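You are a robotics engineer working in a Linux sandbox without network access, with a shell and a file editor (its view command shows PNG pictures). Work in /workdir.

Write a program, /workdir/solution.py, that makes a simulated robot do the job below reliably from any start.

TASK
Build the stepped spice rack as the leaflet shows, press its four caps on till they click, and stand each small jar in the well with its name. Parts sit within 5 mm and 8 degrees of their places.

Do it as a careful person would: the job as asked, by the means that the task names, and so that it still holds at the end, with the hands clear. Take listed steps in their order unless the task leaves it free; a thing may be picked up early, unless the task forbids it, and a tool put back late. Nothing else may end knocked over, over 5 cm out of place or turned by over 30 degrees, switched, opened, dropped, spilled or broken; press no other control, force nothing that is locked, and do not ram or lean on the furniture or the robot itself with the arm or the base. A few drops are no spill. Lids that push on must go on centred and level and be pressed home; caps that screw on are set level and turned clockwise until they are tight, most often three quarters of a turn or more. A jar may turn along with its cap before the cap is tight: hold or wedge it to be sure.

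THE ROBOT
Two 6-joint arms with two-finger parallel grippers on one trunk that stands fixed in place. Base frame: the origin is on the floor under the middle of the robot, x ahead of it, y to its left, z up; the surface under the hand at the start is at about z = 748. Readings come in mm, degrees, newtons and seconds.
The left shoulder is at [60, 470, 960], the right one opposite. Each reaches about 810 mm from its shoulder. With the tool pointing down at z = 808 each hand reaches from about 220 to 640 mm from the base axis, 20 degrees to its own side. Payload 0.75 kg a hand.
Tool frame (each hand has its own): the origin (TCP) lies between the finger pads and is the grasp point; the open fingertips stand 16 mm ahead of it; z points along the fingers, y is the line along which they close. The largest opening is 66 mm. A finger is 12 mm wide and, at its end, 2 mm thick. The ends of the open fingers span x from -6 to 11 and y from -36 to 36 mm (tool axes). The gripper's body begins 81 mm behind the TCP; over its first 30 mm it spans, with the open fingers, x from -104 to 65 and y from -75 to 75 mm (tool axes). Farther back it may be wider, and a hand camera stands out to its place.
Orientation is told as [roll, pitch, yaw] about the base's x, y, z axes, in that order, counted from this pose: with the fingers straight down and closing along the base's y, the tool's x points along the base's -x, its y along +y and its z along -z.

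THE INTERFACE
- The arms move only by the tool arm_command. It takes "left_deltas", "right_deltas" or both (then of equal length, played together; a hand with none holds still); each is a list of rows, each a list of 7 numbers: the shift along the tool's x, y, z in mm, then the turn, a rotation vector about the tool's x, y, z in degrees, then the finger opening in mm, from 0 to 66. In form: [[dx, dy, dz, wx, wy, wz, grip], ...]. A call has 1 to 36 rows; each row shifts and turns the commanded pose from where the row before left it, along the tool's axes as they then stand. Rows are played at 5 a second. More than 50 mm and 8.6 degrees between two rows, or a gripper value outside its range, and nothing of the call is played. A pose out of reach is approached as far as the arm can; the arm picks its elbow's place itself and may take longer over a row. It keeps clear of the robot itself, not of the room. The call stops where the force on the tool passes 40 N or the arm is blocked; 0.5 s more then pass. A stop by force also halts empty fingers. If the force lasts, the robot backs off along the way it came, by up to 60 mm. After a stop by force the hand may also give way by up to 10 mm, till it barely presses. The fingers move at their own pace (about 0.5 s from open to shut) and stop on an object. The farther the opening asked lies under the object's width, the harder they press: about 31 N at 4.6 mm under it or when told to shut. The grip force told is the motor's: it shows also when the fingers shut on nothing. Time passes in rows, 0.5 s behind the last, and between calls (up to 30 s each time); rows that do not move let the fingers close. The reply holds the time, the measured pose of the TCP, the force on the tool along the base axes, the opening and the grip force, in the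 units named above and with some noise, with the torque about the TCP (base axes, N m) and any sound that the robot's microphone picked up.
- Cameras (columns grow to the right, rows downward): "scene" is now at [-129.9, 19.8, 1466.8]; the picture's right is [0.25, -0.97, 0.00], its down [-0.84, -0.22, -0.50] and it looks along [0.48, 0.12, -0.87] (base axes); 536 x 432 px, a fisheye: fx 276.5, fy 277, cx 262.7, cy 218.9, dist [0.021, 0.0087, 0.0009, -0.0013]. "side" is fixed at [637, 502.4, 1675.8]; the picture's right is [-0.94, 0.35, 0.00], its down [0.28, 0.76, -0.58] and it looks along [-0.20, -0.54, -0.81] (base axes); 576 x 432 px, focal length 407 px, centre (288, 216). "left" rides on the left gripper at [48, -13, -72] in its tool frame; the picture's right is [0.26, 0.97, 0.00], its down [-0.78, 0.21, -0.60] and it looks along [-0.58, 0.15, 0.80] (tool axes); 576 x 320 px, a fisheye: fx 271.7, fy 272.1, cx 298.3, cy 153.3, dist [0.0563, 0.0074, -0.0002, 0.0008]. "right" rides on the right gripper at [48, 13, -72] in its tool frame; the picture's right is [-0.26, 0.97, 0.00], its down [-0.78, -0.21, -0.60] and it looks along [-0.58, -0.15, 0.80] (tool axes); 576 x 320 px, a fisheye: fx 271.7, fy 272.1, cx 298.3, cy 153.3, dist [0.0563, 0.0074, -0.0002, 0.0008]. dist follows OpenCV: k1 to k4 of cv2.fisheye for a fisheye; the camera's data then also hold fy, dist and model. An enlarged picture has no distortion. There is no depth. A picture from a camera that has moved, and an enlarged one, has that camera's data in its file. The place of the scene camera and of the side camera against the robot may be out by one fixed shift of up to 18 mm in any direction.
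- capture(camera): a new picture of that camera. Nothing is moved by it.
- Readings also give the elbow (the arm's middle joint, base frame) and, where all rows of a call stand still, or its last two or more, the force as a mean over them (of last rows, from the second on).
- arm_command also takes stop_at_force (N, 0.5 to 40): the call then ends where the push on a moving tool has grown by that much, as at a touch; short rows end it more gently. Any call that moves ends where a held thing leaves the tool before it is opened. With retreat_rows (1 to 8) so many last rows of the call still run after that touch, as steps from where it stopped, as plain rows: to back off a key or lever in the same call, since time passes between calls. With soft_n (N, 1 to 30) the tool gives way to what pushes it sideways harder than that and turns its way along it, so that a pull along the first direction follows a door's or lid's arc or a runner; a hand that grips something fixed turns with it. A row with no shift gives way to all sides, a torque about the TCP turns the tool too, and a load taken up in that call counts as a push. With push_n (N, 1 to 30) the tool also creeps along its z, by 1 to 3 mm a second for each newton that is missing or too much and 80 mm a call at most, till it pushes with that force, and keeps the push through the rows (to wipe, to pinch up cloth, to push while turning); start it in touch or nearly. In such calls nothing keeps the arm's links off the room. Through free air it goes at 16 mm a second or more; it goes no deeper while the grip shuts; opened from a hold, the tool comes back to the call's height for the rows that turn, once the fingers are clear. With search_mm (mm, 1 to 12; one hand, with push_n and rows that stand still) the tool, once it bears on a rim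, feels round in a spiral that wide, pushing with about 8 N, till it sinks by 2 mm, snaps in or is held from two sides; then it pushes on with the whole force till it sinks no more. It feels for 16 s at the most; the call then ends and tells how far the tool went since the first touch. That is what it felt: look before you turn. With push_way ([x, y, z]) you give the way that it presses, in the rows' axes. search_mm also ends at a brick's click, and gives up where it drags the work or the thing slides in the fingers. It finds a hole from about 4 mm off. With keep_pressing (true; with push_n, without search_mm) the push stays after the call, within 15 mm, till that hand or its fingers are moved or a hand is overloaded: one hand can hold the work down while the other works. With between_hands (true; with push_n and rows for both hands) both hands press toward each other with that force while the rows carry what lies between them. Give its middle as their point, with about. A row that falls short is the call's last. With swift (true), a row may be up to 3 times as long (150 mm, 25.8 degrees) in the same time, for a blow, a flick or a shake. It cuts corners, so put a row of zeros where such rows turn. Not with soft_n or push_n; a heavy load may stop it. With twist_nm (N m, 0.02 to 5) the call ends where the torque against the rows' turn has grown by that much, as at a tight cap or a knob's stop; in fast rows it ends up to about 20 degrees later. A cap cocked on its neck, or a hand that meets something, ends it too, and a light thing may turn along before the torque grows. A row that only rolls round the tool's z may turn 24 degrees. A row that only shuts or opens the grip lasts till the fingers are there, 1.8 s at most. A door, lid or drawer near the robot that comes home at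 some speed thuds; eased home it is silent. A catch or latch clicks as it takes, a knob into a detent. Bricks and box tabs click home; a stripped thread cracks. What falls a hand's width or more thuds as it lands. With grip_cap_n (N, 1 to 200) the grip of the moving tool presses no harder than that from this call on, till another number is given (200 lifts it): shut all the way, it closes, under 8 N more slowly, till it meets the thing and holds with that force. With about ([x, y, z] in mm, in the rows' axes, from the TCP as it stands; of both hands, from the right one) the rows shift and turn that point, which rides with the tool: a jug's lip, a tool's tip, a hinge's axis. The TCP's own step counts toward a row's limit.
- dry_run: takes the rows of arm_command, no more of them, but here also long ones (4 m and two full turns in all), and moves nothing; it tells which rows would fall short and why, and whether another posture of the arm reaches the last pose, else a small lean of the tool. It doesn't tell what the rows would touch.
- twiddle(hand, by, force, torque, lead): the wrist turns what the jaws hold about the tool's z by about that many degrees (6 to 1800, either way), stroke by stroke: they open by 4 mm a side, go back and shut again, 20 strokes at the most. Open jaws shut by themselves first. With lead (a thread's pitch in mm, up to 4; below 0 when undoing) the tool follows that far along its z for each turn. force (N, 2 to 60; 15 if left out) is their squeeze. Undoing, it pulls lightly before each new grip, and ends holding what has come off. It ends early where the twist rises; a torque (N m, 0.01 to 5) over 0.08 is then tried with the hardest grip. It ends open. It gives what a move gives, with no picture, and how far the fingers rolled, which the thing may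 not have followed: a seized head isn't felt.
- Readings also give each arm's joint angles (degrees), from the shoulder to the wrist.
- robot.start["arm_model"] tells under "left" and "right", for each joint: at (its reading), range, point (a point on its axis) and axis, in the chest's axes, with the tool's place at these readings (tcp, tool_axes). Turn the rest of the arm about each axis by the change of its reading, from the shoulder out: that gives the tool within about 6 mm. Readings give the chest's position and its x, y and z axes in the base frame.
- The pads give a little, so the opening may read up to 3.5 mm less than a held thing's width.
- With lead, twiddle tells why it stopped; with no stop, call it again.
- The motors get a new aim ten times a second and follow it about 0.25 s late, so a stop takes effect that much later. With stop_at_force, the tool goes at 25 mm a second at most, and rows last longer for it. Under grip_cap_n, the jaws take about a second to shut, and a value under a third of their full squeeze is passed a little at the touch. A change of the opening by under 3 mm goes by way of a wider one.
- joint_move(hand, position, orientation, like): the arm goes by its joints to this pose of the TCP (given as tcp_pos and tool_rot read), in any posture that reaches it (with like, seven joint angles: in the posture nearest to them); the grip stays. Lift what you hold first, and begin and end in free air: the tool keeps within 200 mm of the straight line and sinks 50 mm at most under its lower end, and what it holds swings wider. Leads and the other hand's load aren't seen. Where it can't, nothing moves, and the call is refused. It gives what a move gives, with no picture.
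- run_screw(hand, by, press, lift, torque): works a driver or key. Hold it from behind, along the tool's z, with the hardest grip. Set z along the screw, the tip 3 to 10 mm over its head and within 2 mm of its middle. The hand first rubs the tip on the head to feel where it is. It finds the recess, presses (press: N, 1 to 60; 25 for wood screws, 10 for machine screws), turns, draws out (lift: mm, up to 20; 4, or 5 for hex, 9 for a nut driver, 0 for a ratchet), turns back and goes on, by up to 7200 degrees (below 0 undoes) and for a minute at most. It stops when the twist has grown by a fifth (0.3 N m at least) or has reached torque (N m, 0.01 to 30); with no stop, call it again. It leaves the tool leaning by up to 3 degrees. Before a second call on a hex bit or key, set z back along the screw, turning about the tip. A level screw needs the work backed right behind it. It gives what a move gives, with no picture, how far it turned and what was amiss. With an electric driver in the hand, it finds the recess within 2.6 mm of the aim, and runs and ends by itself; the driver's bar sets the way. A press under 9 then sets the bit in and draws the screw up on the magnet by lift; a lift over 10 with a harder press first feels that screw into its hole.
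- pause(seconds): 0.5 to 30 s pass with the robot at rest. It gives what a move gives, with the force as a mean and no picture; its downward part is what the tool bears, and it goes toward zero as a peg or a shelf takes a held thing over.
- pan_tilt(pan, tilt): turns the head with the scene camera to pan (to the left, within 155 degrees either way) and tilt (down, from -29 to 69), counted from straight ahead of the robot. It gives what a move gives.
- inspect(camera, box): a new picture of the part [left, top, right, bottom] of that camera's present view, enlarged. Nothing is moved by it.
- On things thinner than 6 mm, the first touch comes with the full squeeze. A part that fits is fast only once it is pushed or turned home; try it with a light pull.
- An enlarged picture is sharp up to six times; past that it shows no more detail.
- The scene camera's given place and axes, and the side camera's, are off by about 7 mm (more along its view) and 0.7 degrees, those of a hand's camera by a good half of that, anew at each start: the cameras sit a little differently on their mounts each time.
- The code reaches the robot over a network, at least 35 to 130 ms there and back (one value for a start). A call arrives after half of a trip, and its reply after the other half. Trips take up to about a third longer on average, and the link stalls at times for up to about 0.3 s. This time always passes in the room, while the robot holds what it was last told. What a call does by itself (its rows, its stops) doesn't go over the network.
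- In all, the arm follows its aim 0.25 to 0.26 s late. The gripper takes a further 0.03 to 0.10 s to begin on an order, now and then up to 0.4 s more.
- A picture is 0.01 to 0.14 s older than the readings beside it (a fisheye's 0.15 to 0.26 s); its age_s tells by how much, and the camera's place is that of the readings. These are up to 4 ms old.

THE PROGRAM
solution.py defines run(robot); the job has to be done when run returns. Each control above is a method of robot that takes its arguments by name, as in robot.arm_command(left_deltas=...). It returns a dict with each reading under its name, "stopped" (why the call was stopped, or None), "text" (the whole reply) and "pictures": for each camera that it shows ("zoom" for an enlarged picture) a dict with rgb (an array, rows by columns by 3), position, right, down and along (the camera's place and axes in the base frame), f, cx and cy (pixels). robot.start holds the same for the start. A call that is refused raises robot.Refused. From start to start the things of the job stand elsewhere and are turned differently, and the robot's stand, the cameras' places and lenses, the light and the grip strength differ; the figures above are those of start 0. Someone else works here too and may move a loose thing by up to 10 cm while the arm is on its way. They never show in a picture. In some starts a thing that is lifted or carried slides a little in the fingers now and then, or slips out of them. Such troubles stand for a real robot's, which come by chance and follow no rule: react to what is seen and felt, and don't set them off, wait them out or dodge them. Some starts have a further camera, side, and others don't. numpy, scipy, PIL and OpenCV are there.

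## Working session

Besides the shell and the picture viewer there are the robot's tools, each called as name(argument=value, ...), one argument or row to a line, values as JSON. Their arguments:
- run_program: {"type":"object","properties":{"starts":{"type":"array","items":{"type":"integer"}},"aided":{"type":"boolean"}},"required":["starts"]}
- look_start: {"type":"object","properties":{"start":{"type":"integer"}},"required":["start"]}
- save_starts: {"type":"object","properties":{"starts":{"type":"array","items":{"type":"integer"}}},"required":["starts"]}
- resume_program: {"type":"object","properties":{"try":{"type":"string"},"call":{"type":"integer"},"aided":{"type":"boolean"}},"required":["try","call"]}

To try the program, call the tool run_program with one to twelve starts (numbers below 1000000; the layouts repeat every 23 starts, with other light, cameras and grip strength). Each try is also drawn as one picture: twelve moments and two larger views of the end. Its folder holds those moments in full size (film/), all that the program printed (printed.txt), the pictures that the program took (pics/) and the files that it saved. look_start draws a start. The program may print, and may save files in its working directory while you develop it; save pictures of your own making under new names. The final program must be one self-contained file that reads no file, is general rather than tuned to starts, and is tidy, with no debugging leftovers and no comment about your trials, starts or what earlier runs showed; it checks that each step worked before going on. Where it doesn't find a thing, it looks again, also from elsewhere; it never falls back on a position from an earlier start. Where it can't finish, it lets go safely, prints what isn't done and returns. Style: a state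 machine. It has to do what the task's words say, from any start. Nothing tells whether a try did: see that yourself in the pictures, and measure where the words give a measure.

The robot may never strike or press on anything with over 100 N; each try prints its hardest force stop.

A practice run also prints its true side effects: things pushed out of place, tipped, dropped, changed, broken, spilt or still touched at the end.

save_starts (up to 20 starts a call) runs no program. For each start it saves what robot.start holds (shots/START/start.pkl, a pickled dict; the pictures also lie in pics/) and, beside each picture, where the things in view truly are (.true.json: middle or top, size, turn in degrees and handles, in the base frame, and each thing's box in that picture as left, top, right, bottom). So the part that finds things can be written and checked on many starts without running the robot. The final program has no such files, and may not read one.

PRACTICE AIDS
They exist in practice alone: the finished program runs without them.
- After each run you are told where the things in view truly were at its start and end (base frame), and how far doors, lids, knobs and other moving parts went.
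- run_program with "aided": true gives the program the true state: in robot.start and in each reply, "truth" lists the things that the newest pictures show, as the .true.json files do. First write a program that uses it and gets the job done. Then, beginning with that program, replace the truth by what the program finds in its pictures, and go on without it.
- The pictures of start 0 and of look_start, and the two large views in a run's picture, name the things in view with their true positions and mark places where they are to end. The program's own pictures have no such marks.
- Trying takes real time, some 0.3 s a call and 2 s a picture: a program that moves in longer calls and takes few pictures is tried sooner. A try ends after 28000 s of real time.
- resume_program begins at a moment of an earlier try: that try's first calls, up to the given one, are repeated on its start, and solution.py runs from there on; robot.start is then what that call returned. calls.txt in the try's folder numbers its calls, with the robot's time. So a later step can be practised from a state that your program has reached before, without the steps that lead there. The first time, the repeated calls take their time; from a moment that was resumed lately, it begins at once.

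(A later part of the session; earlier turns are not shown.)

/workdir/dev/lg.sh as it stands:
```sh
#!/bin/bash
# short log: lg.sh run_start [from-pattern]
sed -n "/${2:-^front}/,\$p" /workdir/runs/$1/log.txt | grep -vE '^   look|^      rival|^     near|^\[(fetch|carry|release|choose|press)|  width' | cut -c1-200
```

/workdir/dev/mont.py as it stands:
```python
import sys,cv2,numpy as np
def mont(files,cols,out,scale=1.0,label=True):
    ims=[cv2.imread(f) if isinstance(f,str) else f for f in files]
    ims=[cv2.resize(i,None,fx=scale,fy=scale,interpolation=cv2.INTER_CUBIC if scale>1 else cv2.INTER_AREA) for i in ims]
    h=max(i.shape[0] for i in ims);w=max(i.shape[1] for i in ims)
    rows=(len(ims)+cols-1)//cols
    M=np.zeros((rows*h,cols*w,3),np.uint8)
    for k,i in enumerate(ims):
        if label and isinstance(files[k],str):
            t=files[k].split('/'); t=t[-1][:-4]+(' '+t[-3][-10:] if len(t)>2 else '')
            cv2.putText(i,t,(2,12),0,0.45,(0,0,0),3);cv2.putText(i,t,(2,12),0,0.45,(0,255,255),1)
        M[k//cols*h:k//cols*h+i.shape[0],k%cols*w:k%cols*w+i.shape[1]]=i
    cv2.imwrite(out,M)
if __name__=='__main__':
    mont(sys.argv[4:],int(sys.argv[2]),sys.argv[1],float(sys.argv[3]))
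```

```bash
cd /workdir; r=runs/026_start62; python dev/mont.py v/a.png 2 1.0 $r/fit035.jpg $r/fit036.jpg $r/fit037.jpg $r/fit040.jpg; python -c "
import cv2; print(cv2.imread('v/a.png').shape)"; cat dev/parts/p40_fitting.py
```

```text
(1072, 2224, 3)
# ----------------------------------------------------------------------------------------------
# Pictures, and the fitting of known outlines to the edges in them
# ----------------------------------------------------------------------------------------------

class View:
    """One picture with its lens; frame is the camera's pose (x right, y down, z ahead)."""

    def __init__(self, picture, frame=None):
        self.rgb = np.ascontiguousarray(picture["rgb"][:, :, :3])
        self.height, self.width = self.rgb.shape[:2]
        self.focal = np.array([picture["f"], picture.get("fy", picture["f"])], float)
        self.centre = np.array([picture["cx"], picture["cy"]], float)
        self.fisheye = picture["dist"] if picture.get("model") == "fisheye" else None
        if self.fisheye is None:
            self.centre -= 0.5
        axes = np.array([picture["right"], picture["down"], picture["along"]], float).T
        left, _, right = np.linalg.svd(axes)
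        self.told = pose(picture["position"], left @ right)
        self.frame = self.told if frame is None else frame
        self.tone = cv2.GaussianBlur(self.rgb.astype(np.float32) + 24.0, (0, 0), 0.7)
        self.screens = []

    @property
    def position(self):
        return self.frame[:3, 3]

    def project(self, points):
        local = (np.asarray(points, float) - self.position) @ self.frame[:3, :3]
        if self.fisheye is None:
            flat = local[..., :2] / np.maximum(local[..., 2:], 1e-3)
        else:
            radius = np.maximum(np.linalg.norm(local[..., :2], axis=-1, keepdims=True), 1e-9)
            angle = np.arctan2(radius, local[..., 2:])
            bent = angle * np.polyval([*self.fisheye[::-1], 1.0], angle**2)
            flat = local[..., :2] * bent / radius
        return flat * self.focal + self.centre

    def rays(self, pixels):
        """World directions through pixels of an enlarged picture."""
        flat = (np.asarray(pixels, float) - self.centre) / self.focal
        return unit(np.concatenate([flat, np.ones_like(flat[..., :1])], -1) @ self.frame[:3, :3].T)

    def on_level(self, pixels, z):
        rays = self.rays(pixels)
        return self.position + rays * (z - self.position[2]) / rays[..., 2:]

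    def inside(self, pixels, border=3.0):
        return ((pixels[..., 0] > border) & (pixels[..., 0] < self.width - 1 - border)
                & (pixels[..., 1] > border) & (pixels[..., 1] < self.height - 1 - border))

    def sees(self, points, bodies, margin=-0.25):
        """Which points are in the picture and hidden by no body."""
        seen = self.inside(self.project(points))
        for body, grown in [(b, margin) for b in bodies] + self.screens:
            if seen.any():
                into = inverse(body.frame)
                seen[seen] = ~body.shape.blocks(place(into, self.position),
                                                place(into, points[seen]), grown)
        return seen

    def sample(self, image, pixels):
        grid = np.asarray(pixels, np.float32)
        flat = grid.reshape(-1, grid.shape[-2], 2) if grid.ndim > 2 else grid[None]
        values = cv2.remap(image, flat, None, cv2.INTER_LINEAR, borderMode=cv2.BORDER_REPLICATE)
        return values.reshape(grid.shape[:-1] + image.shape[2:])


def spread(shift=0.0, turn=0.0):
    """Six standard deviations as a matrix that maps unit normal numbers to a twist."""
    return np.diag(np.r_[np.broadcast_to(shift, 3), np.broadcast_to(turn, 3)].astype(float))


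def own_spread(frame, shift=0.0, turn=0.0):
    """As spread, along the frame's own axes."""
    return np.kron(np.eye(2), frame[:3, :3]) @ spread(shift, turn)


class Unknown:
    """One rigid displacement to be found, shared by some bodies or views."""

    def __init__(self, members, scatter, centre=None):
        self.members = members if isinstance(members, list) else [members]
        self.scatter = scatter[:, np.abs(scatter).max(axis=0) > 0.0]
        self.centre = self.members[0].position.copy() if centre is None else np.array(centre)
        self.twist = np.zeros(6)
        self.covariance = self.scatter @ self.scatter.T


class Fit:
    """Moves bodies and cameras until the bodies' outlines lie on edges in the pictures."""

    PITCH = 14.0
    NEAREST = 45.0
    EDGE_CONTRAST = 0.03
    EDGE_NOISE = 0.6

    def __init__(self, views, bodies, unknowns, screens=()):
        self.views, self.bodies, self.unknowns = views, bodies, unknowns
        self.screens = list(bodies) + list(screens)
        self.origin = {m: m.frame for u in unknowns for m in u.members}
        stops = np.cumsum([0] + [u.scatter.shape[1] for u in unknowns])
        self.slots = [slice(a, b) for a, b in zip(stops, stops[1:])]
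        self.state = np.zeros(stops[-1])
        self.covariance = np.eye(stops[-1])
        self.owner, self.matched = np.zeros(0, int), np.zeros(0, bool)
        self.random = np.random.default_rng(0)

    def apply(self, state):
        self.state = state
        for member, frame in self.origin.items():
            member.frame = frame
        for unknown, slot in zip(self.unknowns, self.slots):
            unknown.twist = unknown.scatter @ state[slot]
            for member in unknown.members:
                member.frame = nudged(member.frame, unknown.twist, unknown.centre)

    def probes(self, view):
        """Visible outline pieces: pixel, half length, normal, slope by state, and body."""
        points, halves, owner = [], [], []
        for index, body in enumerate(self.bodies):
            eye = place(inverse(body.frame), view.position)
            local, half = body.shape.outline(eye, view.focal[0], self.PITCH)
            points.append(place(body.frame, local))
            halves.append(half @ body.frame[:3, :3].T)
            owner.append(np.full(len(local), index))
        points, halves, owner = np.vstack(points), np.vstack(halves), np.concatenate(owner)
        keep = view.inside(view.project(points))
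        keep &= np.linalg.norm(points - view.position, axis=1) > self.NEAREST
        points, halves, owner = points[keep], halves[keep], owner[keep]
        ends = np.vstack([points - halves, points + halves])
        ends += 1.2 * unit(view.position - ends)
        keep = view.sees(ends, self.screens).reshape(2, -1).all(axis=0)
        points, halves, owner = points[keep], halves[keep], owner[keep]
        pixels = view.project(points)
        along = view.project(points + halves) - pixels
        normal = unit(along[:, ::-1] * (1.0, -1.0))
        gain = np.stack([((view.project(points + step) - pixels) * normal).sum(axis=1) * 100.0
                         for step in np.eye(3) * 0.01], axis=1)
        slope = np.zeros((len(points), len(self.state)))
        for unknown, slot in zip(self.unknowns, self.slots):
            share = np.array([b in unknown.members for b in self.bodies], float)[owner]
            share -= view in unknown.members
            lever = np.radians(np.cross(points - unknown.centre - unknown.twist[:3], gain))
            slope[:, slot] = share[:, None] * (np.c_[gain, lever] @ unknown.scatter)
        keep = np.linalg.norm(along, axis=1) > 0.7
        return pixels[keep], along[keep], normal[keep], slope[keep], owner[keep]

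    def measure(self, reach=None):
        """Edge strength across every visible piece of outline, up to reach pixels away."""
        found = [(view, *self.probes(view)) for view in self.views]
        slope = np.vstack([f[4] for f in found])
        self.owner = np.concatenate([f[5] for f in found])
        self.matched = np.zeros(len(slope), bool)
        if len(slope) < 6:
            return None, None
        if reach is None:
            reach = int(np.clip(2.8 * np.percentile(np.linalg.norm(slope, axis=1), 85), 6, 110))
        across = np.arange(-reach - 1.0, reach + 2.0)[None, None, :, None]
        lengthwise = np.linspace(-1.0, 1.0, 7)[None, :, None, None]
        strengths = []
        for view, pixels, along, normal, _, _ in found:
            if len(pixels):
                grid = (pixels[:, None, None] + lengthwise * along[:, None, None]
                        + across * normal[:, None, None])
                profile = view.sample(view.tone, grid).mean(axis=1)
                window = np.ones((1, 7))
                level = np.sqrt(cv2.dilate(profile, window) * cv2.erode(profile, window))[:, 1:-1]
                step = np.sqrt((((profile[:, 2:] - profile[:, :-2]) / level / 2) ** 2).mean(axis=2))
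                strengths.append(step * view.inside(grid[:, 3, 1:-1], 1.0))
        return slope, np.vstack(strengths)

    def peaks(self, strength):
        """Merit of each local maximum of edge strength (else zero) and its exact offset."""
        before, here, after = strength[:, :-2], strength[:, 1:-1], strength[:, 2:]
        sharp = here - 0.7 * cv2.blur(strength, (9, 1))[:, 1:-1]
        merit = np.where((here >= before) & (here > after) & (sharp > 0.002),
                         sharp / (np.abs(sharp) + self.EDGE_CONTRAST / 3), 0.0)
        shift = 0.5 * (before - after) / np.minimum(before - 2 * here + after, -1e-9)
        middle = (merit.shape[1] - 1) // 2
        return merit, np.arange(-middle, middle + 1) + np.clip(shift, -0.5, 0.5)

    def search(self, starts):
        """Wide search: many trial displacements, each drawn onto ever nearer edges."""
        slope, strength = self.measure()
        if slope is None:
            return
        merit, offset = self.peaks(strength)
        rows, middle = np.arange(len(slope)), (merit.shape[1] - 1) // 2
        gap = np.arange(-middle, middle + 1)[:, None] - np.arange(-middle, middle + 1)
        trials = np.vstack([np.zeros((1, len(self.state))),
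                            self.random.normal(0.0, 1.1, (starts, len(self.state))) - self.state])
        first = min(max(middle / 6.0, 1.5), 9.0)
        for width, survivors in zip(np.geomspace(first, 1.0, 5), (120, 60, 30, 12, 1)):
            bell = np.exp(-0.5 * (gap / width) ** 2)
            mass = merit**2 @ bell
            pull = (merit**2 * offset) @ bell / np.maximum(mass, 1e-9)
            value = mass / (0.35 + mass)
            for refine in range(4):
                moved = trials @ slope.T
                at = np.clip(np.rint(moved).astype(int) + middle, 0, 2 * middle)
                weight = value[rows, at] * (np.abs(moved) <= middle)
                score = weight.sum(axis=1) - 0.5 * ((trials + self.state) ** 2).sum(axis=1)
                keep = np.argsort(-score)[:survivors if refine == 3 else 200]
                trials, moved, at, weight = trials[keep], moved[keep], at[keep], weight[keep]
                if refine < 3:
                    weight = weight / width**2
                    normal = np.einsum("tp,pi,pj->tij", weight, slope, slope, optimize=True)
                    push = (weight * (pull[rows, at] - moved)) @ slope - trials - self.state
                    normal += np.eye(len(self.state))
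                    trials = trials + 1.5 * np.linalg.solve(normal, push[..., None])[..., 0]
        self.apply(self.state + trials[0])

    def polish(self, widths):
        """Weighted least squares on the nearest edges."""
        slope, strength = self.measure(6)
        if slope is None:
            return
        merit, offset = self.peaks(strength)
        rows, change = np.arange(len(slope)), np.zeros(len(self.state))
        for width in widths:
            miss = offset - (slope @ change)[:, None]
            worth = merit * np.exp(-0.5 * (miss / width) ** 2)
            best = worth.argmax(axis=1)
            miss, weight = miss[rows, best], worth[rows, best] / self.EDGE_NOISE**2
            normal = (slope.T * weight) @ slope + np.eye(len(change))
            change += np.linalg.solve(normal, slope.T @ (weight * miss) - self.state - change)
        self.matched = (np.abs(miss) < 1.2) & (merit[rows, best] > 0.3)
        self.slope, self.covariance = slope, np.linalg.inv(normal)
        self.apply(self.state + change)

    def run(self, starts=1500, rounds=1):
        """Fits from the given poses, and again from poses picked by chance while the fit is poor."""
        best = None
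        for number in range(rounds):
            if number:
                self.apply(self.random.normal(0.0, 0.8, len(self.state)))
            if starts:
                self.search(starts)
            self.polish((2.5, 2.0, 1.5, 1.2))
            if best is None or self.evidence() > best[0]:
                best = self.evidence(), self.state
            if self.support()[0] > 0.72:
                break
        self.apply(best[1])
        self.polish((1.2, 1.0, 0.9))
        for unknown, slot in zip(self.unknowns, self.slots):
            unknown.covariance = unknown.scatter @ self.covariance[slot, slot] @ unknown.scatter.T
        return self

    def drop(self, unknown):
        """Takes one displacement back."""
        state = self.state.copy()
        state[self.slots[self.unknowns.index(unknown)]] = 0.0
        self.apply(state)

    def support(self, *members):
        """The share of the visible outline that lies on edges, and how many pieces do."""
        chosen = self.matched[np.array([body in members or not members
                                        for body in self.bodies])[self.owner]]
        return (float(chosen.mean()) if len(chosen) else 0.0), int(chosen.sum())

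    def weakest(self, unknown):
        """The support among those pieces that tell most about the least supported displacement."""
        if not self.matched.any():
            return 0.0
        slope = self.slope[:, self.slots[self.unknowns.index(unknown)]]
        told, borne = slope.T @ slope, slope[self.matched].T @ slope[self.matched]
        prior = np.eye(len(told))
        return float(np.linalg.eigvals(np.linalg.solve(told + prior, borne + prior)).real.min())

    def bears_out(self, unknown):
        share, count = self.support(*unknown.members)
        return share > 0.5 and count >= 6 and self.weakest(unknown) > 0.2

    def merit(self, unknown):
        """Ranks rival poses of some bodies."""
        share, count = self.support(*unknown.members)
        return share * count / (count + 1.0) + 0.5 * self.weakest(unknown)

    def better_pose(self, unknown, frames):
        """The pose, fitted from one of these, that suits a body clearly better than its own."""
        body = unknown.members[0]
        own, others = body.frame, [other for other in self.screens if other is not body]
        best = self.merit(unknown) + 0.1, None
        log("      own %.2f" % best[0], "%.2f %d w%.2f" % (*self.support(body), self.weakest(unknown)))
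        for frame in frames:
            body.frame = frame
            rival = Unknown(body, unknown.scatter, unknown.centre)
            fit = Fit(self.views, [body], [rival], others).run(200)
            log("      rival %.2f" % fit.merit(rival), "%.2f %d w%.2f" % (*fit.support(), fit.weakest(rival)), twist_between(own, body.frame).round(1).tolist()) if fit.merit(rival) > best[0] - 0.2 else 0  # DEV
            if fit.merit(rival) > best[0]:
                best = fit.merit(rival), body.frame
        body.frame = own
        return best[1]

    def evidence(self):
        """Ranks rival fits of the same pictures."""
        return self.matched.sum() - 0.5 * len(self.matched) - 0.2 * self.state @ self.state
```

View /workdir/runs/026_start62/fit037.jpg

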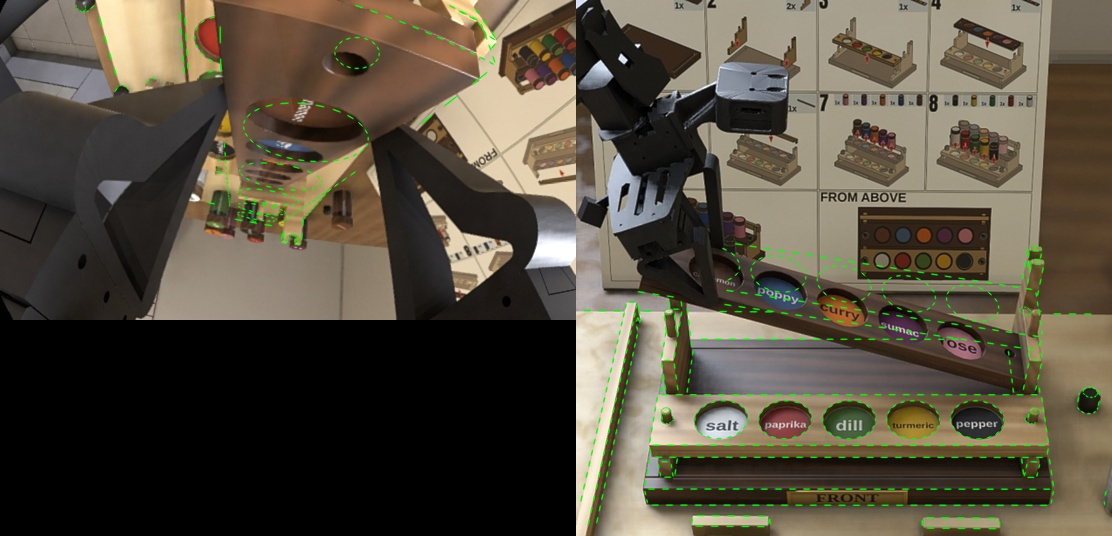

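```bash
cd /workdir; bash dev/lg.sh 026_start51 'STEP rail' | grep -v "own " | head -170
```

```text
STEP rail cost 7.1 [('left', 588.0, 50.0)] grasp [-0. 87. 23.] tilt 40
  before closing [ 0.47  0.85 -0.47 -0.83  0.19 -0.03]
[insert call 280 t 613 cpu 382 real 1997]
  hover miss 1 [[-0.5, -1.0, -0.5], [-1.7, -1.0, -1.9]]
  hover miss 1 [[0.8, 0.1, -0.8], [0.5, 0.1, -1.5]]
   TEXT heard: pop, pop
  felt [[2.0, -6.6, 18.5], [2.0, -5.9, 28.1]]
  IN? True [[1.0, -0.2, 22.3], [10.3, 0.2, 12.0]]
   TEXT heard: snap, snap
[insert call 288 t 633 cpu 391 real 2068]
  hover miss 1 [[-0.9, -0.7, -0.9], [-0.7, -0.7, -1.4]]
   TEXT heard: pop, pop, pop
  felt [[2.2, -6.6, 17.2], [3.1, -6.5, 27.4]]
  IN? True [[2.3, -3.5, 20.9], [2.2, -0.7, 10.6]]
[insert call 295 t 652 cpu 399 real 2123]
  hover miss 1 [[-0.3, -0.9, -1.6], [-0.2, -0.9, -1.4]]
  hover miss 1 [[-0.9, -0.1, -1.7], [-1.0, -0.1, -1.9]]
  hover miss 1 [[-0.3, 1.3, -0.7], [-0.5, 1.3, -2.0]]
  felt [[0.6, -6.7, 17.3], [-0.3, -6.0, 26.1]]
  IN? True [[2.3, -1.5, 19.1], [-9.5, -1.3, 18.5]]
[insert call 304 t 675 cpu 408 real 2188]
  hover miss 1 [[-0.5, -1.2, -1.4], [-1.0, -1.2, -2.1]]
  hover miss 1 [[-0.0, 1.2, -1.8], [0.6, 1.2, -2.4]]
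  hover miss 1 [[-0.6, -0.1, -1.7], [-0.3, -0.1, -2.3]]
  felt [[0.1, -5.6, 9.3], [-0.5, -5.0, 13.1]]
  IN? True [[0.3, -0.6, 9.5], [-2.1, -1.1, 10.5]]
[insert call 313 t 695 cpu 415 real 2243]
  hover miss 1 [[0.7, 0.6, -1.5], [-0.7, 0.6, -1.8]]
  felt [[2.6, -6.8, 18.2], [2.3, -6.1, 25.7]]
  IN? True [[-1.8, -5.3, 22.2], [16.4, -1.7, 7.5]]
[insert call 320 t 716 cpu 424 real 2304]
  hover miss 1 [[-1.2, -1.5, -1.4], [-1.7, -1.5, -1.8]]
  hover miss 1 [[0.4, -0.5, 1.1], [0.6, -0.5, 1.5]]
  felt [[-3.1, -5.9, 5.6], [-4.2, -5.9, 6.4]]
  IN? True [[0.7, 0.9, 10.1], [-7.7, 0.6, -20.1]]
[insert call 328 t 738 cpu 433 real 2374]
[recover call 328 t 738 cpu 433 real 2374]
  rack [(1.01, [-0.7, 2.2, 0.1]), (0.43, [-8.8, 1.5, -0.0]), (0.92, [-0.4, 2.2, 0.1])]
[finish call 331 t 740 cpu 435 real 2382]
```

```bash
cd /workdir; cat dev/parts/p80_seats.py; cat dev/parts/p35_kit.py
```

```text
# ----------------------------------------------------------------------------------------------
# The leaflet's steps, and the motions by which a part is worked into its place
# ----------------------------------------------------------------------------------------------

# How a kind of part is mounted: the points at which it goes in, the kind that carries it, and the
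# heights over its seat at which it first touches, at which it sticks if it is not lined up, down to
# which it is tried, and under which it counts as home.
Joint = collections.namedtuple("Joint", "feet carrier entry stuck tried home")
BACK, LEFT = np.eye(3)[:2]
ENDS = ((0, SIDE_Y, 0), (0, -SIDE_Y, 0))
JOINTS = {"side": Joint(((75, 0, 0), (-75, 0, 0)), "plinth", GROOVE_DEPTH, GROOVE_DEPTH, 5.5, 4.5),
          "shelf": Joint(ENDS, "side", PEG_HEIGHT, PEG_HEIGHT, 16.0, 6.0),
          "rail": Joint(ENDS, "side", 20.0, 10.0, 3.0, 4.5),
          "jar": Joint(((0, 0, 0),), "shelf", WELL_DEPTH, WELL_DEPTH, 0.0, 4.0),
          "cap": Joint(((0, 0, 0),), "side", PEG_HEIGHT - SHELF_THICKNESS, 7.0, 0.0, 10.0)}


class Seat:
    """A part's place in the plinth's frame, and the part once it is there."""

    def __init__(self, kind, name, position, words):
        self.kind, self.name, self.words = kind, name, words
        self.frame = pose(position)
        self.feet = place(self.frame, JOINTS[kind].feet)
        self.part = None


def leaflet_seats():
    """All places, in the order in which the leaflet has them filled."""
    floor = PLINTH_HEIGHT - GROOVE_DEPTH
    ends = {"left": SIDE_Y, "right": -SIDE_Y}
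    tiers = {"light shelf": LOW_PEG, "dark shelf": HIGH_PEG}
    seats = [Seat("side", "side", (0, y, floor), f"{end} side") for end, y in ends.items()]
    seats += [Seat("shelf", name, (x, 0, floor + z), name) for name, (x, z) in tiers.items()]
    seats += [Seat("cap", "cap", (x, y, floor + z + SHELF_THICKNESS), f"{end} cap of the {name}")
              for name, (x, z) in tiers.items() for end, y in ends.items()]
    seats.append(Seat("rail", "rail", (RAIL_SEAT[0], 0, floor + RAIL_SEAT[1]), "rail"))
    for name, (x, z) in reversed(tiers.items()):
        height = floor + z + SHELF_THICKNESS - WELL_DEPTH
        seats += [Seat("jar", spice, (x, (well - 2) * WELL_PITCH, height), f"{spice} jar")
                  for well, spice in enumerate(reversed(WELLS[name]))]
    return seats


def rack_doubt(rack):
    """How the plinth, with all that is on it, may have slid."""
    return rack, own_spread(rack[0].frame, (1.5, 1.5, 0.0), (0.0, 0.0, 0.4)), rack[0].position


class Path:
    """The offsets of a part's feet from their places, and its roll, row by row."""

    def __init__(self, offsets, roll=0.0):
        self.offsets, self.rolls = [offsets], [roll]

    def move(self, change, steps, roll=None):
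        start, rolled = self.offsets[-1], self.rolls[-1]
        self.offsets += [start + change * (step + 1) / steps for step in range(steps)]
        self.rolls += list(np.linspace(rolled, rolled if roll is None else roll, steps + 1)[1:])
        return self

    def sweep(self, way, change=0.0):
        """Once to and fro."""
        steps = 4 * round(0.6 + np.abs(way).max() / 1.8)
        self.move(change, steps)
        for step in range(1, steps):
            self.offsets[-1 - step] -= way * math.sin(2 * math.pi * step / steps)
        return self


class Socket:
    """A seat as it stands now: it follows the measured poses of the parts that carry it.

    Offsets are in the rack's axes, a row for each foot; spin is the part's turn in its seat.
    """

    RAIL_ROLL = -8.0

    def __init__(self, seat, rack, spin):
        self.seat, self.rack, self.spin = seat, rack, spin
        self.plinth, self.joint, self.count = rack[0], JOINTS[seat.kind], len(seat.feet)
        bearers = [part for part in rack if part.kind == self.joint.carrier]
        self.carriers = [min(bearers, key=lambda part: part.shape.distance(
            place(inverse(part.seated), [foot]))[0]) for foot in seat.feet]

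    @property
    def broadside(self):
        """The direction from which the heights of both feet show best; zero for a single foot."""
        return self.plinth.frame[:3, :3] @ unit(np.cross(UP, self.seat.feet[0] - self.seat.feet[-1]))

    def anchors(self):
        """How far each opening is from where the plinth alone would have it."""
        into, mouths = inverse(self.plinth.frame), self.seat.feet + self.joint.entry * UP
        return np.array([place(into @ part.frame @ inverse(part.seated), mouth) - mouth
                         for part, mouth in zip(self.carriers, mouths)])

    def frame(self, offsets, roll=0.0):
        """The part's pose with its feet at these offsets, rolled about the line of the openings."""
        offsets = self.anchors() + offsets
        span = self.seat.feet[0] - self.seat.feet[-1]
        turn = np.degrees(np.cross(span, offsets[0] - offsets[-1]) / max(span @ span, 1.0))
        rolled = nudged(np.eye(4), np.r_[0, 0, 0, roll * unit(span)], self.joint.stuck * UP)
        moved = nudged(self.seat.frame, np.r_[offsets.mean(axis=0), turn])
        return self.plinth.frame @ moved @ rolled @ self.spin

    def over(self, heights):
        return self.frame(np.multiply.outer(heights, UP))

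    def miss(self, frame):
        """The offsets of a part at this pose."""
        feet = place(inverse(self.plinth.frame) @ frame @ inverse(self.spin), self.joint.feet)
        return feet - self.seat.feet - self.anchors()

    def holds(self, frame, height):
        """Whether a part at this pose is in line with the openings and under a height."""
        miss = self.miss(frame)
        return np.abs(miss[:, :2]).max() < 3.8 and miss[:, 2].max() < height

    def doubts(self):
        """Sets the mounted parts back to their seats, and tells how they may have shifted."""
        for part in self.rack:
            part.frame = self.plinth.frame @ part.seated
        return [rack_doubt(self.rack)] + [
            part.doubt((0.5, 0.4, 0.0), (0.6 * (part.kind == "side"), 0.0, 0.15), part.frame)
            for part in dict.fromkeys(self.carriers) if part is not self.plinth]

    def rivals(self, lowest):
        """The poses in which each foot has either sunk to a height or stayed on top."""
        levels = sorted({lowest, self.joint.stuck, self.joint.entry})
        return [self.over(heights) for heights in itertools.product(levels, repeat=self.count)]

    def approach(self, rise):
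        """A pose over the openings; a shelf keeps to the front, clear of the step behind it."""
        return self.frame((self.joint.entry + rise) * UP
                          - 7.0 * (self.seat.kind == "shelf") * BACK)

    def way_in(self, first, attempt):
        """Poses from just over the openings down; later attempts aim a little off, this way or that."""
        kind, entry = self.seat.kind, self.joint.entry
        leading = (np.arange(self.count) == first)[:, None]
        if kind == "rail":
            path = self.rail_path(attempt)
        elif kind == "side":
            path = self.side_path(leading)
        else:
            path = Path((entry + 2.5 + 4.0 * ~leading) * UP).move(-4.5 * UP, 3)
        if kind == "shelf":
            path.sweep(1.8 * BACK * leading).move(-(3.0 + ~leading) * UP, 3)
            path.sweep(2.5 * BACK * ~leading)
        elif kind == "jar":
            path.sweep(1.8 * BACK).sweep(2.0 * LEFT)
        path.move(self.joint.tried * UP - path.offsets[-1], 4)
        aside = 1.3 * (attempt > 2) * rotation((0, 0, 150.0 * attempt))[:, 0]
        return [self.frame(offsets + aside, roll) for offsets, roll in zip(path.offsets, path.rolls)]

    def side_path(self, leading):
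        """One corner dips into the groove short of its end and is drawn there; the other follows."""
        ahead = BACK if leading[0, 0] else -BACK
        path = Path((self.joint.entry + 2.5 + 7.0 * ~leading) * UP - 3.5 * ahead)
        path.move(-5.0 * UP, 3).sweep(2.2 * LEFT).move(-2.5 * UP * leading, 1).move(6.5 * ahead, 4)
        return path.move(-7.0 * UP * ~leading - ahead, 3).sweep(2.2 * LEFT * ~leading)

    def rail_path(self, attempt):
        """The rail sinks halfway when lined up either lengthwise or across, and home when both.

        Lengthwise it is swept. Across, it comes rolled and too far back, so that its lower edge
        catches in the notches as it is drawn forward. The attempts take the two in turn first.
        """
        reach, across_first = min(2.0 + 1.2 * attempt, 7.0), attempt % 2 == 0
        off = 3.0 * LEFT * across_first
        path = Path(np.tile((self.joint.entry + 4.0) * UP + 3.0 * BACK + off, (2, 1)), self.RAIL_ROLL)
        for across, drop in ((across_first, 6.5), (not across_first, 7.5)):
            path.move(-drop * UP, 3)
            if across:
                path.move(-(3.0 + reach) * BACK - 1.5 * UP, 6).move(reach * BACK - UP, 3, roll=0.0)
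            else:
                path.move(-off - UP, 1).sweep(-reach * LEFT, -1.5 * UP)
        return path

    def way_out(self, frame):
        """Poses that lift a part straight off the openings and level it."""
        miss = self.miss(frame)
        clear = miss * (1, 1, 0) + (self.joint.entry + 7.0) * UP
        return [self.frame(offsets) for offsets in np.linspace(miss, clear, 7)[1:]]


# ----------------------------------------------------------------------------------------------
# The kit. Each part's origin is the middle of its underside. In the finished rack x runs from
# the front to the back and y to the left.
# ----------------------------------------------------------------------------------------------

TABLE_TOP, BOARD_TOP = 748.0, 760.0
BOARD_HALF = np.array([169.7, 429.5])
HOLDERS = ((-105.0, 90.0), (-105.0, -90.0))
PLINTH_HEIGHT, GROOVE_DEPTH = 20.0, 12.0
SIDE_Y = 145.0
LOW_PEG, HIGH_PEG = (-42.4, 30.0), (21.0, 78.0)
PEG_HEIGHT = 24.0
SHELF_THICKNESS, WELL_DEPTH, WELL_PITCH = 14.0, 7.0, 51.0
RAIL_SEAT = (63.5, 105.0)
JAR_RADIUS, JAR_HEIGHT = 20.0, 70.0
CAP_RADIUS, CAP_HEIGHT = 9.0, 17.0
WEIGHTS = {"side": 0.7, "shelf": 1.3, "rail": 0.3, "jar": 0.7, "cap": 0.0}


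def plinth_shape():
    shape = Shape().box((-88, -162, 0), (88, 162, PLINTH_HEIGHT))
    for y in (SIDE_Y, -SIDE_Y):
        shape.loop([(x, y + across, PLINTH_HEIGHT) for x, across in
                    ((-75.6, -5.5), (75.6, -5.5), (75.6, 5.5), (-75.6, 5.5))])
    return shape


def side_shape():
    low, high = LOW_PEG[1], HIGH_PEG[1]
    shape = Shape().prism([(-75, 0), (75, 0), (75, 125), (69, 125), (69, 115), (58, 115), (58, 125),
                           (52, 125), (52, high), (-10, high), (-10, low), (-75, low)], -5, 5)
    for front, back, top in ((-75, 75, low), (-10, 75, high), (52, 75, 115), (52, 58, 125),
                             (69, 75, 125)):
        shape.box((front, -5, 0), (back, 5, top), outlined=False)
    for x, z in (LOW_PEG, HIGH_PEG):
        shape.drum(x, 0, 4.0, z, z + PEG_HEIGHT - 0.5).ring(x, 0, z + PEG_HEIGHT - 0.2, 3.5)
        shape.lathe(x, 0, [(4.0, z), (4.0, z + PEG_HEIGHT - 1.0)])
    return shape


def shelf_shape():
    shape = Shape().box((-28, -156, 0), (28, 156, SHELF_THICKNESS))
    for well in range(-2, 3):
        shape.ring(0, well * WELL_PITCH, SHELF_THICKNESS, 21.0)
    for y in (SIDE_Y, -SIDE_Y):
        shape.ring(0, y, SHELF_THICKNESS, 4.5)
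    return shape


def rail_shape():
    inner, outer = SIDE_Y - 5.8, SIDE_Y + 5.8
    shape = Shape()
    for near, far, bottom in ((-158, 158, 10), (-inner, inner, 0), (outer, 158, 0),
                              (-158, -outer, 0)):
        shape.box((-5, near, bottom), (5, far, 20), outlined=False)
    half = [(inner, 0), (inner, 10), (outer, 10), (outer, 0), (158, 0), (158, 20)]
    profile = half + [(-y, z) for y, z in reversed(half)]
    for x in (-5, 5):
        shape.loop([(x, y, z) for y, z in profile])
    shape.lines += [(np.array([-5.0, y, z]), np.array([5.0, y, z])) for y, z in profile]
    return shape


def jar_shape():
    spice, filling, lid, top = 18.3, 46.5, 56.2, 70.6
    shape = Shape().drum(0, 0, spice, 0, top).drum(0, 0, JAR_RADIUS, lid, top - 1.0)
    for z, radius in ((top, 19.0), (top, 17.5), (lid, JAR_RADIUS), (filling, spice), (3.0, spice)):
        shape.ring(0, 0, z, radius)
    shape.lathe(0, 0, [(spice, 3.0), (spice, filling)])
    return shape.lathe(0, 0, [(JAR_RADIUS, lid), (JAR_RADIUS, top - 1.0), (19.0, top)])


def cap_shape():
    shoulder, crown, foot = 12.3, 6.05, 8.8
    shape = Shape().drum(0, 0, CAP_RADIUS, 0, shoulder).drum(0, 0, crown, 0, CAP_HEIGHT)
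    shape.ring(0, 0, CAP_HEIGHT, crown).ring(0, 0, 0, foot)
    return shape.lathe(0, 0, [(foot, 0), (CAP_RADIUS, shoulder), (crown, CAP_HEIGHT)])


def board_shape():
    """The work board, from the middle of its top, with the two holders for the sides."""
    shape = Shape().box((*-BOARD_HALF, TABLE_TOP - BOARD_TOP), (*BOARD_HALF, 0))
    for x, y in HOLDERS:
        for near in (-16.0, 5.6):
            shape.box((x + near, y - 30, 0), (x + near + 10.4, y + 30, 13))
    return shape


def leaflet_shape():
    """The leaflet on its easel, from the middle of its lower edge."""
    half, depth, height = 212.0, 140.0, 275.0
    shape = Shape().line((0, -half, 3), (0, half, 3))
    for y in (half, -half):
        shape.line((0, y, 3), (depth / 3, y, height / 3 + 2))
    for step in np.arange(8) / 8:
        shape.box((depth * step + 2, -half, 0), (depth + 20, half, height * step + 3), False)
    return shape


SHAPES = {"plinth": plinth_shape(), "side": side_shape(), "shelf": shelf_shape(),
          "rail": rail_shape(), "jar": jar_shape(), "cap": cap_shape(), "board": board_shape(),
          "leaflet": leaflet_shape()}


class Part(Body):
    """A thing of the job. Once it is mounted, seated is its pose in the plinth's frame."""

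    def __init__(self, kind, frame, name="", shape=None):
        super().__init__(shape or SHAPES[kind], frame, name or kind)
        self.kind = kind
        self.seated = None

    @property
    def mounted(self):
        return self.seated is not None

    @property
    def round(self):
        return self.kind in ("jar", "cap")

    @property
    def middle(self):
        return place(self.frame, self.shape.middle)

    @property
    def upright(self):
        return lean_of(self.frame) < 30.0

    def overlaps(self, other):
        """Whether the two reach well into each other."""
        low, high = self.shape.bounds()
        points = np.vstack([box_points(low + 4.0, high - 4.0, 5.0), self.shape.middle])
        points = place(inverse(other.frame) @ self.frame, points[self.shape.distance(points) < -3.0])
        return other.kind != "board" and bool((other.shape.distance(points) < -1.0).any())

    def doubt(self, shift, turn, frame=None):
        """The spread of the pose, about a frame or else in world axes about the part's middle."""
        frame = pose(self.middle) if frame is None else frame
        scatter = own_spread(frame, shift, turn)
        if self.round:
            scatter[3:] -= np.outer(self.frame[:3, 2], self.frame[:3, 2]) @ scatter[3:]
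        return [self], np.where(np.abs(scatter) > 1e-6, scatter, 0.0), frame[:3, 3]

    def lookalikes(self, fallen=False):
        """Poses that look much like the present one: a rail moved lengthwise, a cap turned over."""
        if self.kind == "rail":
            return [self.frame @ pose((0, way, 0)) for way in (-8.0, -4.0, 4.0, 8.0)]
        return [self.frame @ pose(CAP_HEIGHT * UP, FINGERS_DOWN)] * (self.kind == "cap" and fallen)

    def resting_doubt(self):
        """The doubt about a loose part that has not been seen from nearby."""
        if self.round:
            return self.doubt((3.0, 3.0, 0.7), (0.0, 0.0, 5.0))
        shift = {"rail": (2.5, 6.0, 0.7), "shelf": (3.0, 3.0, 1.5), "side": (3.0, 3.0, 0.7)}
        turn = {"rail": (0.5, 0.0, 1.5), "shelf": (0.5, 3.0, 1.5), "side": (2.0, 0.5, 1.5)}
        return self.doubt(shift[self.kind], turn[self.kind], self.frame)
```

```bash
cd /workdir; sed -n '/STEP rail/,$p' runs/026_start51/log.txt | grep "   look" | cut -c1-230; bash dev/lg.sh 026_start65 'STEP rail' | grep -v "own " | head -150
```

```text
   look 70 sup 0.69 391 | rail 0.77 69 w0.74 (2.1 0.7 -1.0 0 -0.5 -0.3) | cam (1.6 0 1.0 -0.2 0.1 -0.3)
   look 71 sup 0.72 73 | rail 0.82 41 w0.64 (0.2 0.5 -0.6 0 0 -0.2) | cam (-1.8 0.8 -0.3 0.3 0 -0.1)
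   look 72 sup 0.88 759 | rail 0.89 85 w0.35 (-0.4 2.1 3.5 1.3 -0.5 1.0) | plinth 0.92 606 w0.86 (-1.1 1.1 0 0 0 0.4) | side 0.87 27 w0.79 (-0.4 0.2 0 0 0 0) | side 0.79 27 w0.76 (-0.4 -0.2 0 0.1 0 0) | cam (0.3 0.5 -1.1 -0.1 0.1 
   look 73 sup 0.76 654 | rail 0.90 81 w0.60 (1.3 -1.4 -0.5 0.9 -0.6 0.9) | plinth 0.77 504 w0.61 (0.7 -1.8 0 0 0 -0.1) | side 0.68 19 w0.57 (-0.5 0.3 0 1.8 0 -0.2) | side 0.87 26 w0.85 (-0.1 0 0 1.8 0 -0.2) | cam (0 1.0 -0.6 -0.1
   look 74 sup 0.86 734 | rail 0.97 87 w0.66 (0.9 0.8 -0.8 0.4 -0.4 0.5) | plinth 0.89 589 w0.85 (-0.4 1.4 0 0 0 0) | side 0.90 28 w0.88 (-0.5 0.6 0 0.7 0 -0.1) | side 0.91 31 w0.89 (-0.2 0 0 0.4 0 -0.1) | cam (0 -0.7 0 0 -0.1 0)
   look 75 sup 0.72 600 | rail 0.92 81 w0.45 (-0.4 -1.3 -0.1 0 -0.2 0) | plinth 0.71 465 w0.46 (0.7 -2.8 0 0 0 -0.1) | side 0.36 12 w0.07 (-0.3 -0.3 0 0.4 0 0) | side 0.58 15 w0.49 (0.1 0.1 0 1.1 0 -0.2) | cam (0.7 1.2 0.4 0.1 0.1
   look 76 sup 0.86 724 | rail 0.90 80 w0.37 (0.4 1.3 -0.6 0.3 1.1 0.4) | plinth 0.90 591 w0.85 (-0.6 4.0 0 0 0 0.1) | side 0.84 26 w0.79 (-0.2 0.3 0 0 0 0) | side 0.87 26 w0.74 (-0.4 0 0 0.1 0 0) | cam (-0.4 -1.5 0.6 0.1 -0.1 0.1
   look 77 sup 0.71 595 | rail 0.93 80 w0.87 (-0.2 -1.2 0.2 0 0.2 -0.1) | plinth 0.71 464 w0.48 (0.7 -4.0 0 0 0 -0.1) | side 0.35 11 w0.43 (0.2 0.3 0 -1.1 0 0) | side 0.50 12 w0.48 (0.1 0.2 0 0.7 0 -0.1) | cam (0.3 1.0 -0.2 0 0.1 
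   look 78 sup 0.85 724 | rail 0.95 81 w0.84 (0.1 1.3 -0.1 0 0 -0.1) | plinth 0.88 596 w0.85 (-0.8 3.2 0 0 0 0.1) | side 0.79 22 w0.74 (-0.2 0.4 0 0 0 0) | side 0.83 25 w0.82 (-0.3 -0.1 0 0 0 0) | cam (-0.2 -1.3 0.2 0 0 0.1)
   look 79 sup 0.71 608 | rail 0.93 66 w0.76 (-0.6 -1.9 0.7 0.4 0.2 -0.2) | plinth 0.71 494 w0.50 (0.3 -3.8 0 0 0 0) | side 0.60 18 w0.66 (0.1 -0.2 0 0.1 0 0.1) | side 0.38 10 w0.33 (0 0 0 1.1 0 -0.2) | cam (0.4 1.0 0.1 0.1 0.3 -0
   look 80 sup 0.86 743 | rail 0.92 78 w0.73 (0.2 0.6 -0.2 0.1 0.1 0) | plinth 0.89 616 w0.85 (-0.3 3.9 0 0 0 0) | side 0.86 25 w0.84 (-0.4 0.2 0 -0.2 0 0) | side 0.79 27 w0.67 (0 0 0 0 0 -0.1) | cam (-0.5 -0.7 0 -0.1 -0.2 0.2)
   look 81 sup 0.71 610 | rail 0.96 74 w0.89 (0.1 -1.2 0.1 0.1 -0.1 0.2) | plinth 0.71 487 w0.38 (0.8 -2.9 0 0 0 -0.1) | side 0.29 10 w0.14 (-0.1 -0.4 0 0.2 0 0.1) | side 0.53 20 w0.39 (-0.1 0 0 1.1 0 -0.2) | cam (0.3 1.0 -0.2 0.1
   look 82 sup 0.85 714 | rail 0.96 77 w0.68 (-0.3 2.3 -0.6 0.2 0.2 -0.1) | plinth 0.88 593 w0.45 (-0.5 2.8 0 0 0 0.1) | side 0.62 21 w0.16 (0.6 0.5 0 -0.1 0 0) | side 0.93 38 w0.87 (-0.2 -0.2 0 -0.1 0 0) | cam (-0.1 -0.9 0.8 0.1 
   look 83 sup 0.69 544 | rail 0.98 65 w0.98 (0.7 0.1 0.6 -0.2 0.1 -0.5) | plinth 0.69 456 w0.52 (0.6 -2.8 0 0 0 -0.2) | side 0.58 11 w0.69 (-0.4 0 0 0.9 0 0) | side 0.44 14 w0.24 (-0.2 0.1 0 0.5 0 -0.1) | cam (0.3 0.5 -1.4 -0.2 0
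STEP rail cost 24.3 [('left', 621.0, 83.0)] grasp [ -0. 110.  22.] tilt 50
  before closing [ 1.91  2.54  1.68 -0.31 -0.39  0.08]
[insert call 324 t 694 cpu 231 real 1872]
  hover miss 1 [[-1.3, -0.3, -3.0], [-1.7, -0.3, -3.5]]
  hover miss 1 [[-0.6, -0.4, -1.2], [-1.5, -0.4, -1.5]]
  hover miss 1 [[-0.6, -0.4, -1.0], [-1.5, -0.4, -1.3]]
  felt [[-0.9, 0.3, 2.5], [0.8, 0.4, 2.1]]
  IN? True [[0.0, -0.3, -0.0], [4.2, -1.0, 8.7]]
[insert call 333 t 712 cpu 237 real 1923]
  hover miss 1 [[-3.7, -1.5, -7.2], [-4.0, -1.5, -8.1]]
  hover miss 1 [[-1.3, -1.4, -4.0], [-2.2, -1.4, -4.6]]
  hover miss 1 [[-1.1, -1.0, -2.6], [-1.5, -1.0, -3.2]]
  felt [[0.6, -2.0, 9.8], [1.3, -2.1, 14.0]]
  IN? True [[0.5, 1.5, 9.9], [-1.0, 1.0, 11.6]]
[insert call 342 t 730 cpu 242 real 1985]
  hover miss 1 [[-2.1, -1.0, -4.8], [-3.9, -1.0, -6.4]]
  hover miss 1 [[1.1, -0.4, 0.5], [0.1, -0.4, 0.1]]
  felt [[2.9, 0.1, 19.7], [4.7, -0.2, 27.0]]
  IN? True [[1.4, 3.7, 19.6], [2.9, 3.7, 20.8]]
  BUMPED out of reach
[recover call 349 t 744 cpu 249 real 2029]
  rack [(1.03, [-2.6, 0.6, 0.1]), (0.95, [-2.1, 0.6, 0.1]), (0.45, [-10.8, -0.1, -0.0])]
   transit room 7
[make_way call 360 t 768 cpu 255 real 2079]
[search call 360 t 768 cpu 258 real 2082]
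  rack [(1.02, [0.3, 0.3, 0.0]), (0.91, [0.8, 0.4, 0.0]), (0.34, [34.2, -1.1, -0.0])]
[make_way call 371 t 777 cpu 269 real 2116]
[search call 371 t 777 cpu 271 real 2119]
  rack [(1.02, [-0.0, 0.0, -0.0]), (0.92, [0.5, 0.1, 0.0]), (0.33, [44.3, -1.8, -0.3])]
[make_way call 381 t 777 cpu 282 real 2159]
[search call 381 t 777 cpu 284 real 2161]
  rack [(1.01, [-0.0, 0.0, 0.0]), (0.92, [0.5, 0.1, 0.0]), (0.33, [44.4, -1.8, -0.4])]
[make_way call 391 t 777 cpu 295 real 2199]
[search call 391 t 777 cpu 297 real 2202]
  rack [(1.02, [0.0, -0.0, 0.0]), (0.92, [0.5, 0.1, 0.0]), (0.32, [44.4, -1.8, -0.3])]
[make_way call 401 t 777 cpu 310 real 2242]
[search call 401 t 777 cpu 312 real 2244]
  rack [(1.02, [-0.0, 0.0, 0.0]), (0.92, [0.5, 0.1, 0.0]), (0.52, [-6.9, -0.1, -0.0])]
[make_way call 411 t 777 cpu 325 real 2285]
[search call 411 t 777 cpu 327 real 2287]
  rack [(1.02, [0.0, -0.0, -0.0]), (0.92, [0.5, 0.1, 0.0]), (0.31, [44.4, -1.8, -0.3])]
[make_way call 421 t 777 cpu 341 real 2331]
[search call 421 t 777 cpu 343 real 2334]
  rack [(1.02, [-0.0, 0.0, 0.0]), (0.92, [0.5, 0.1, 0.0]), (0.33, [44.4, -1.8, -0.3])]
[make_way call 431 t 777 cpu 358 real 2379]
[search call 431 t 777 cpu 361 real 2382]
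  rack [(1.02, [0.0, 0.0, 0.0]), (0.92, [0.5, 0.1, 0.0]), (0.32, [44.4, -1.8, -0.3])]
[make_way call 441 t 777 cpu 373 real 2423]
[search call 441 t 777 cpu 376 real 2425]
[finish call 441 t 777 cpu 376 real 2425]
```

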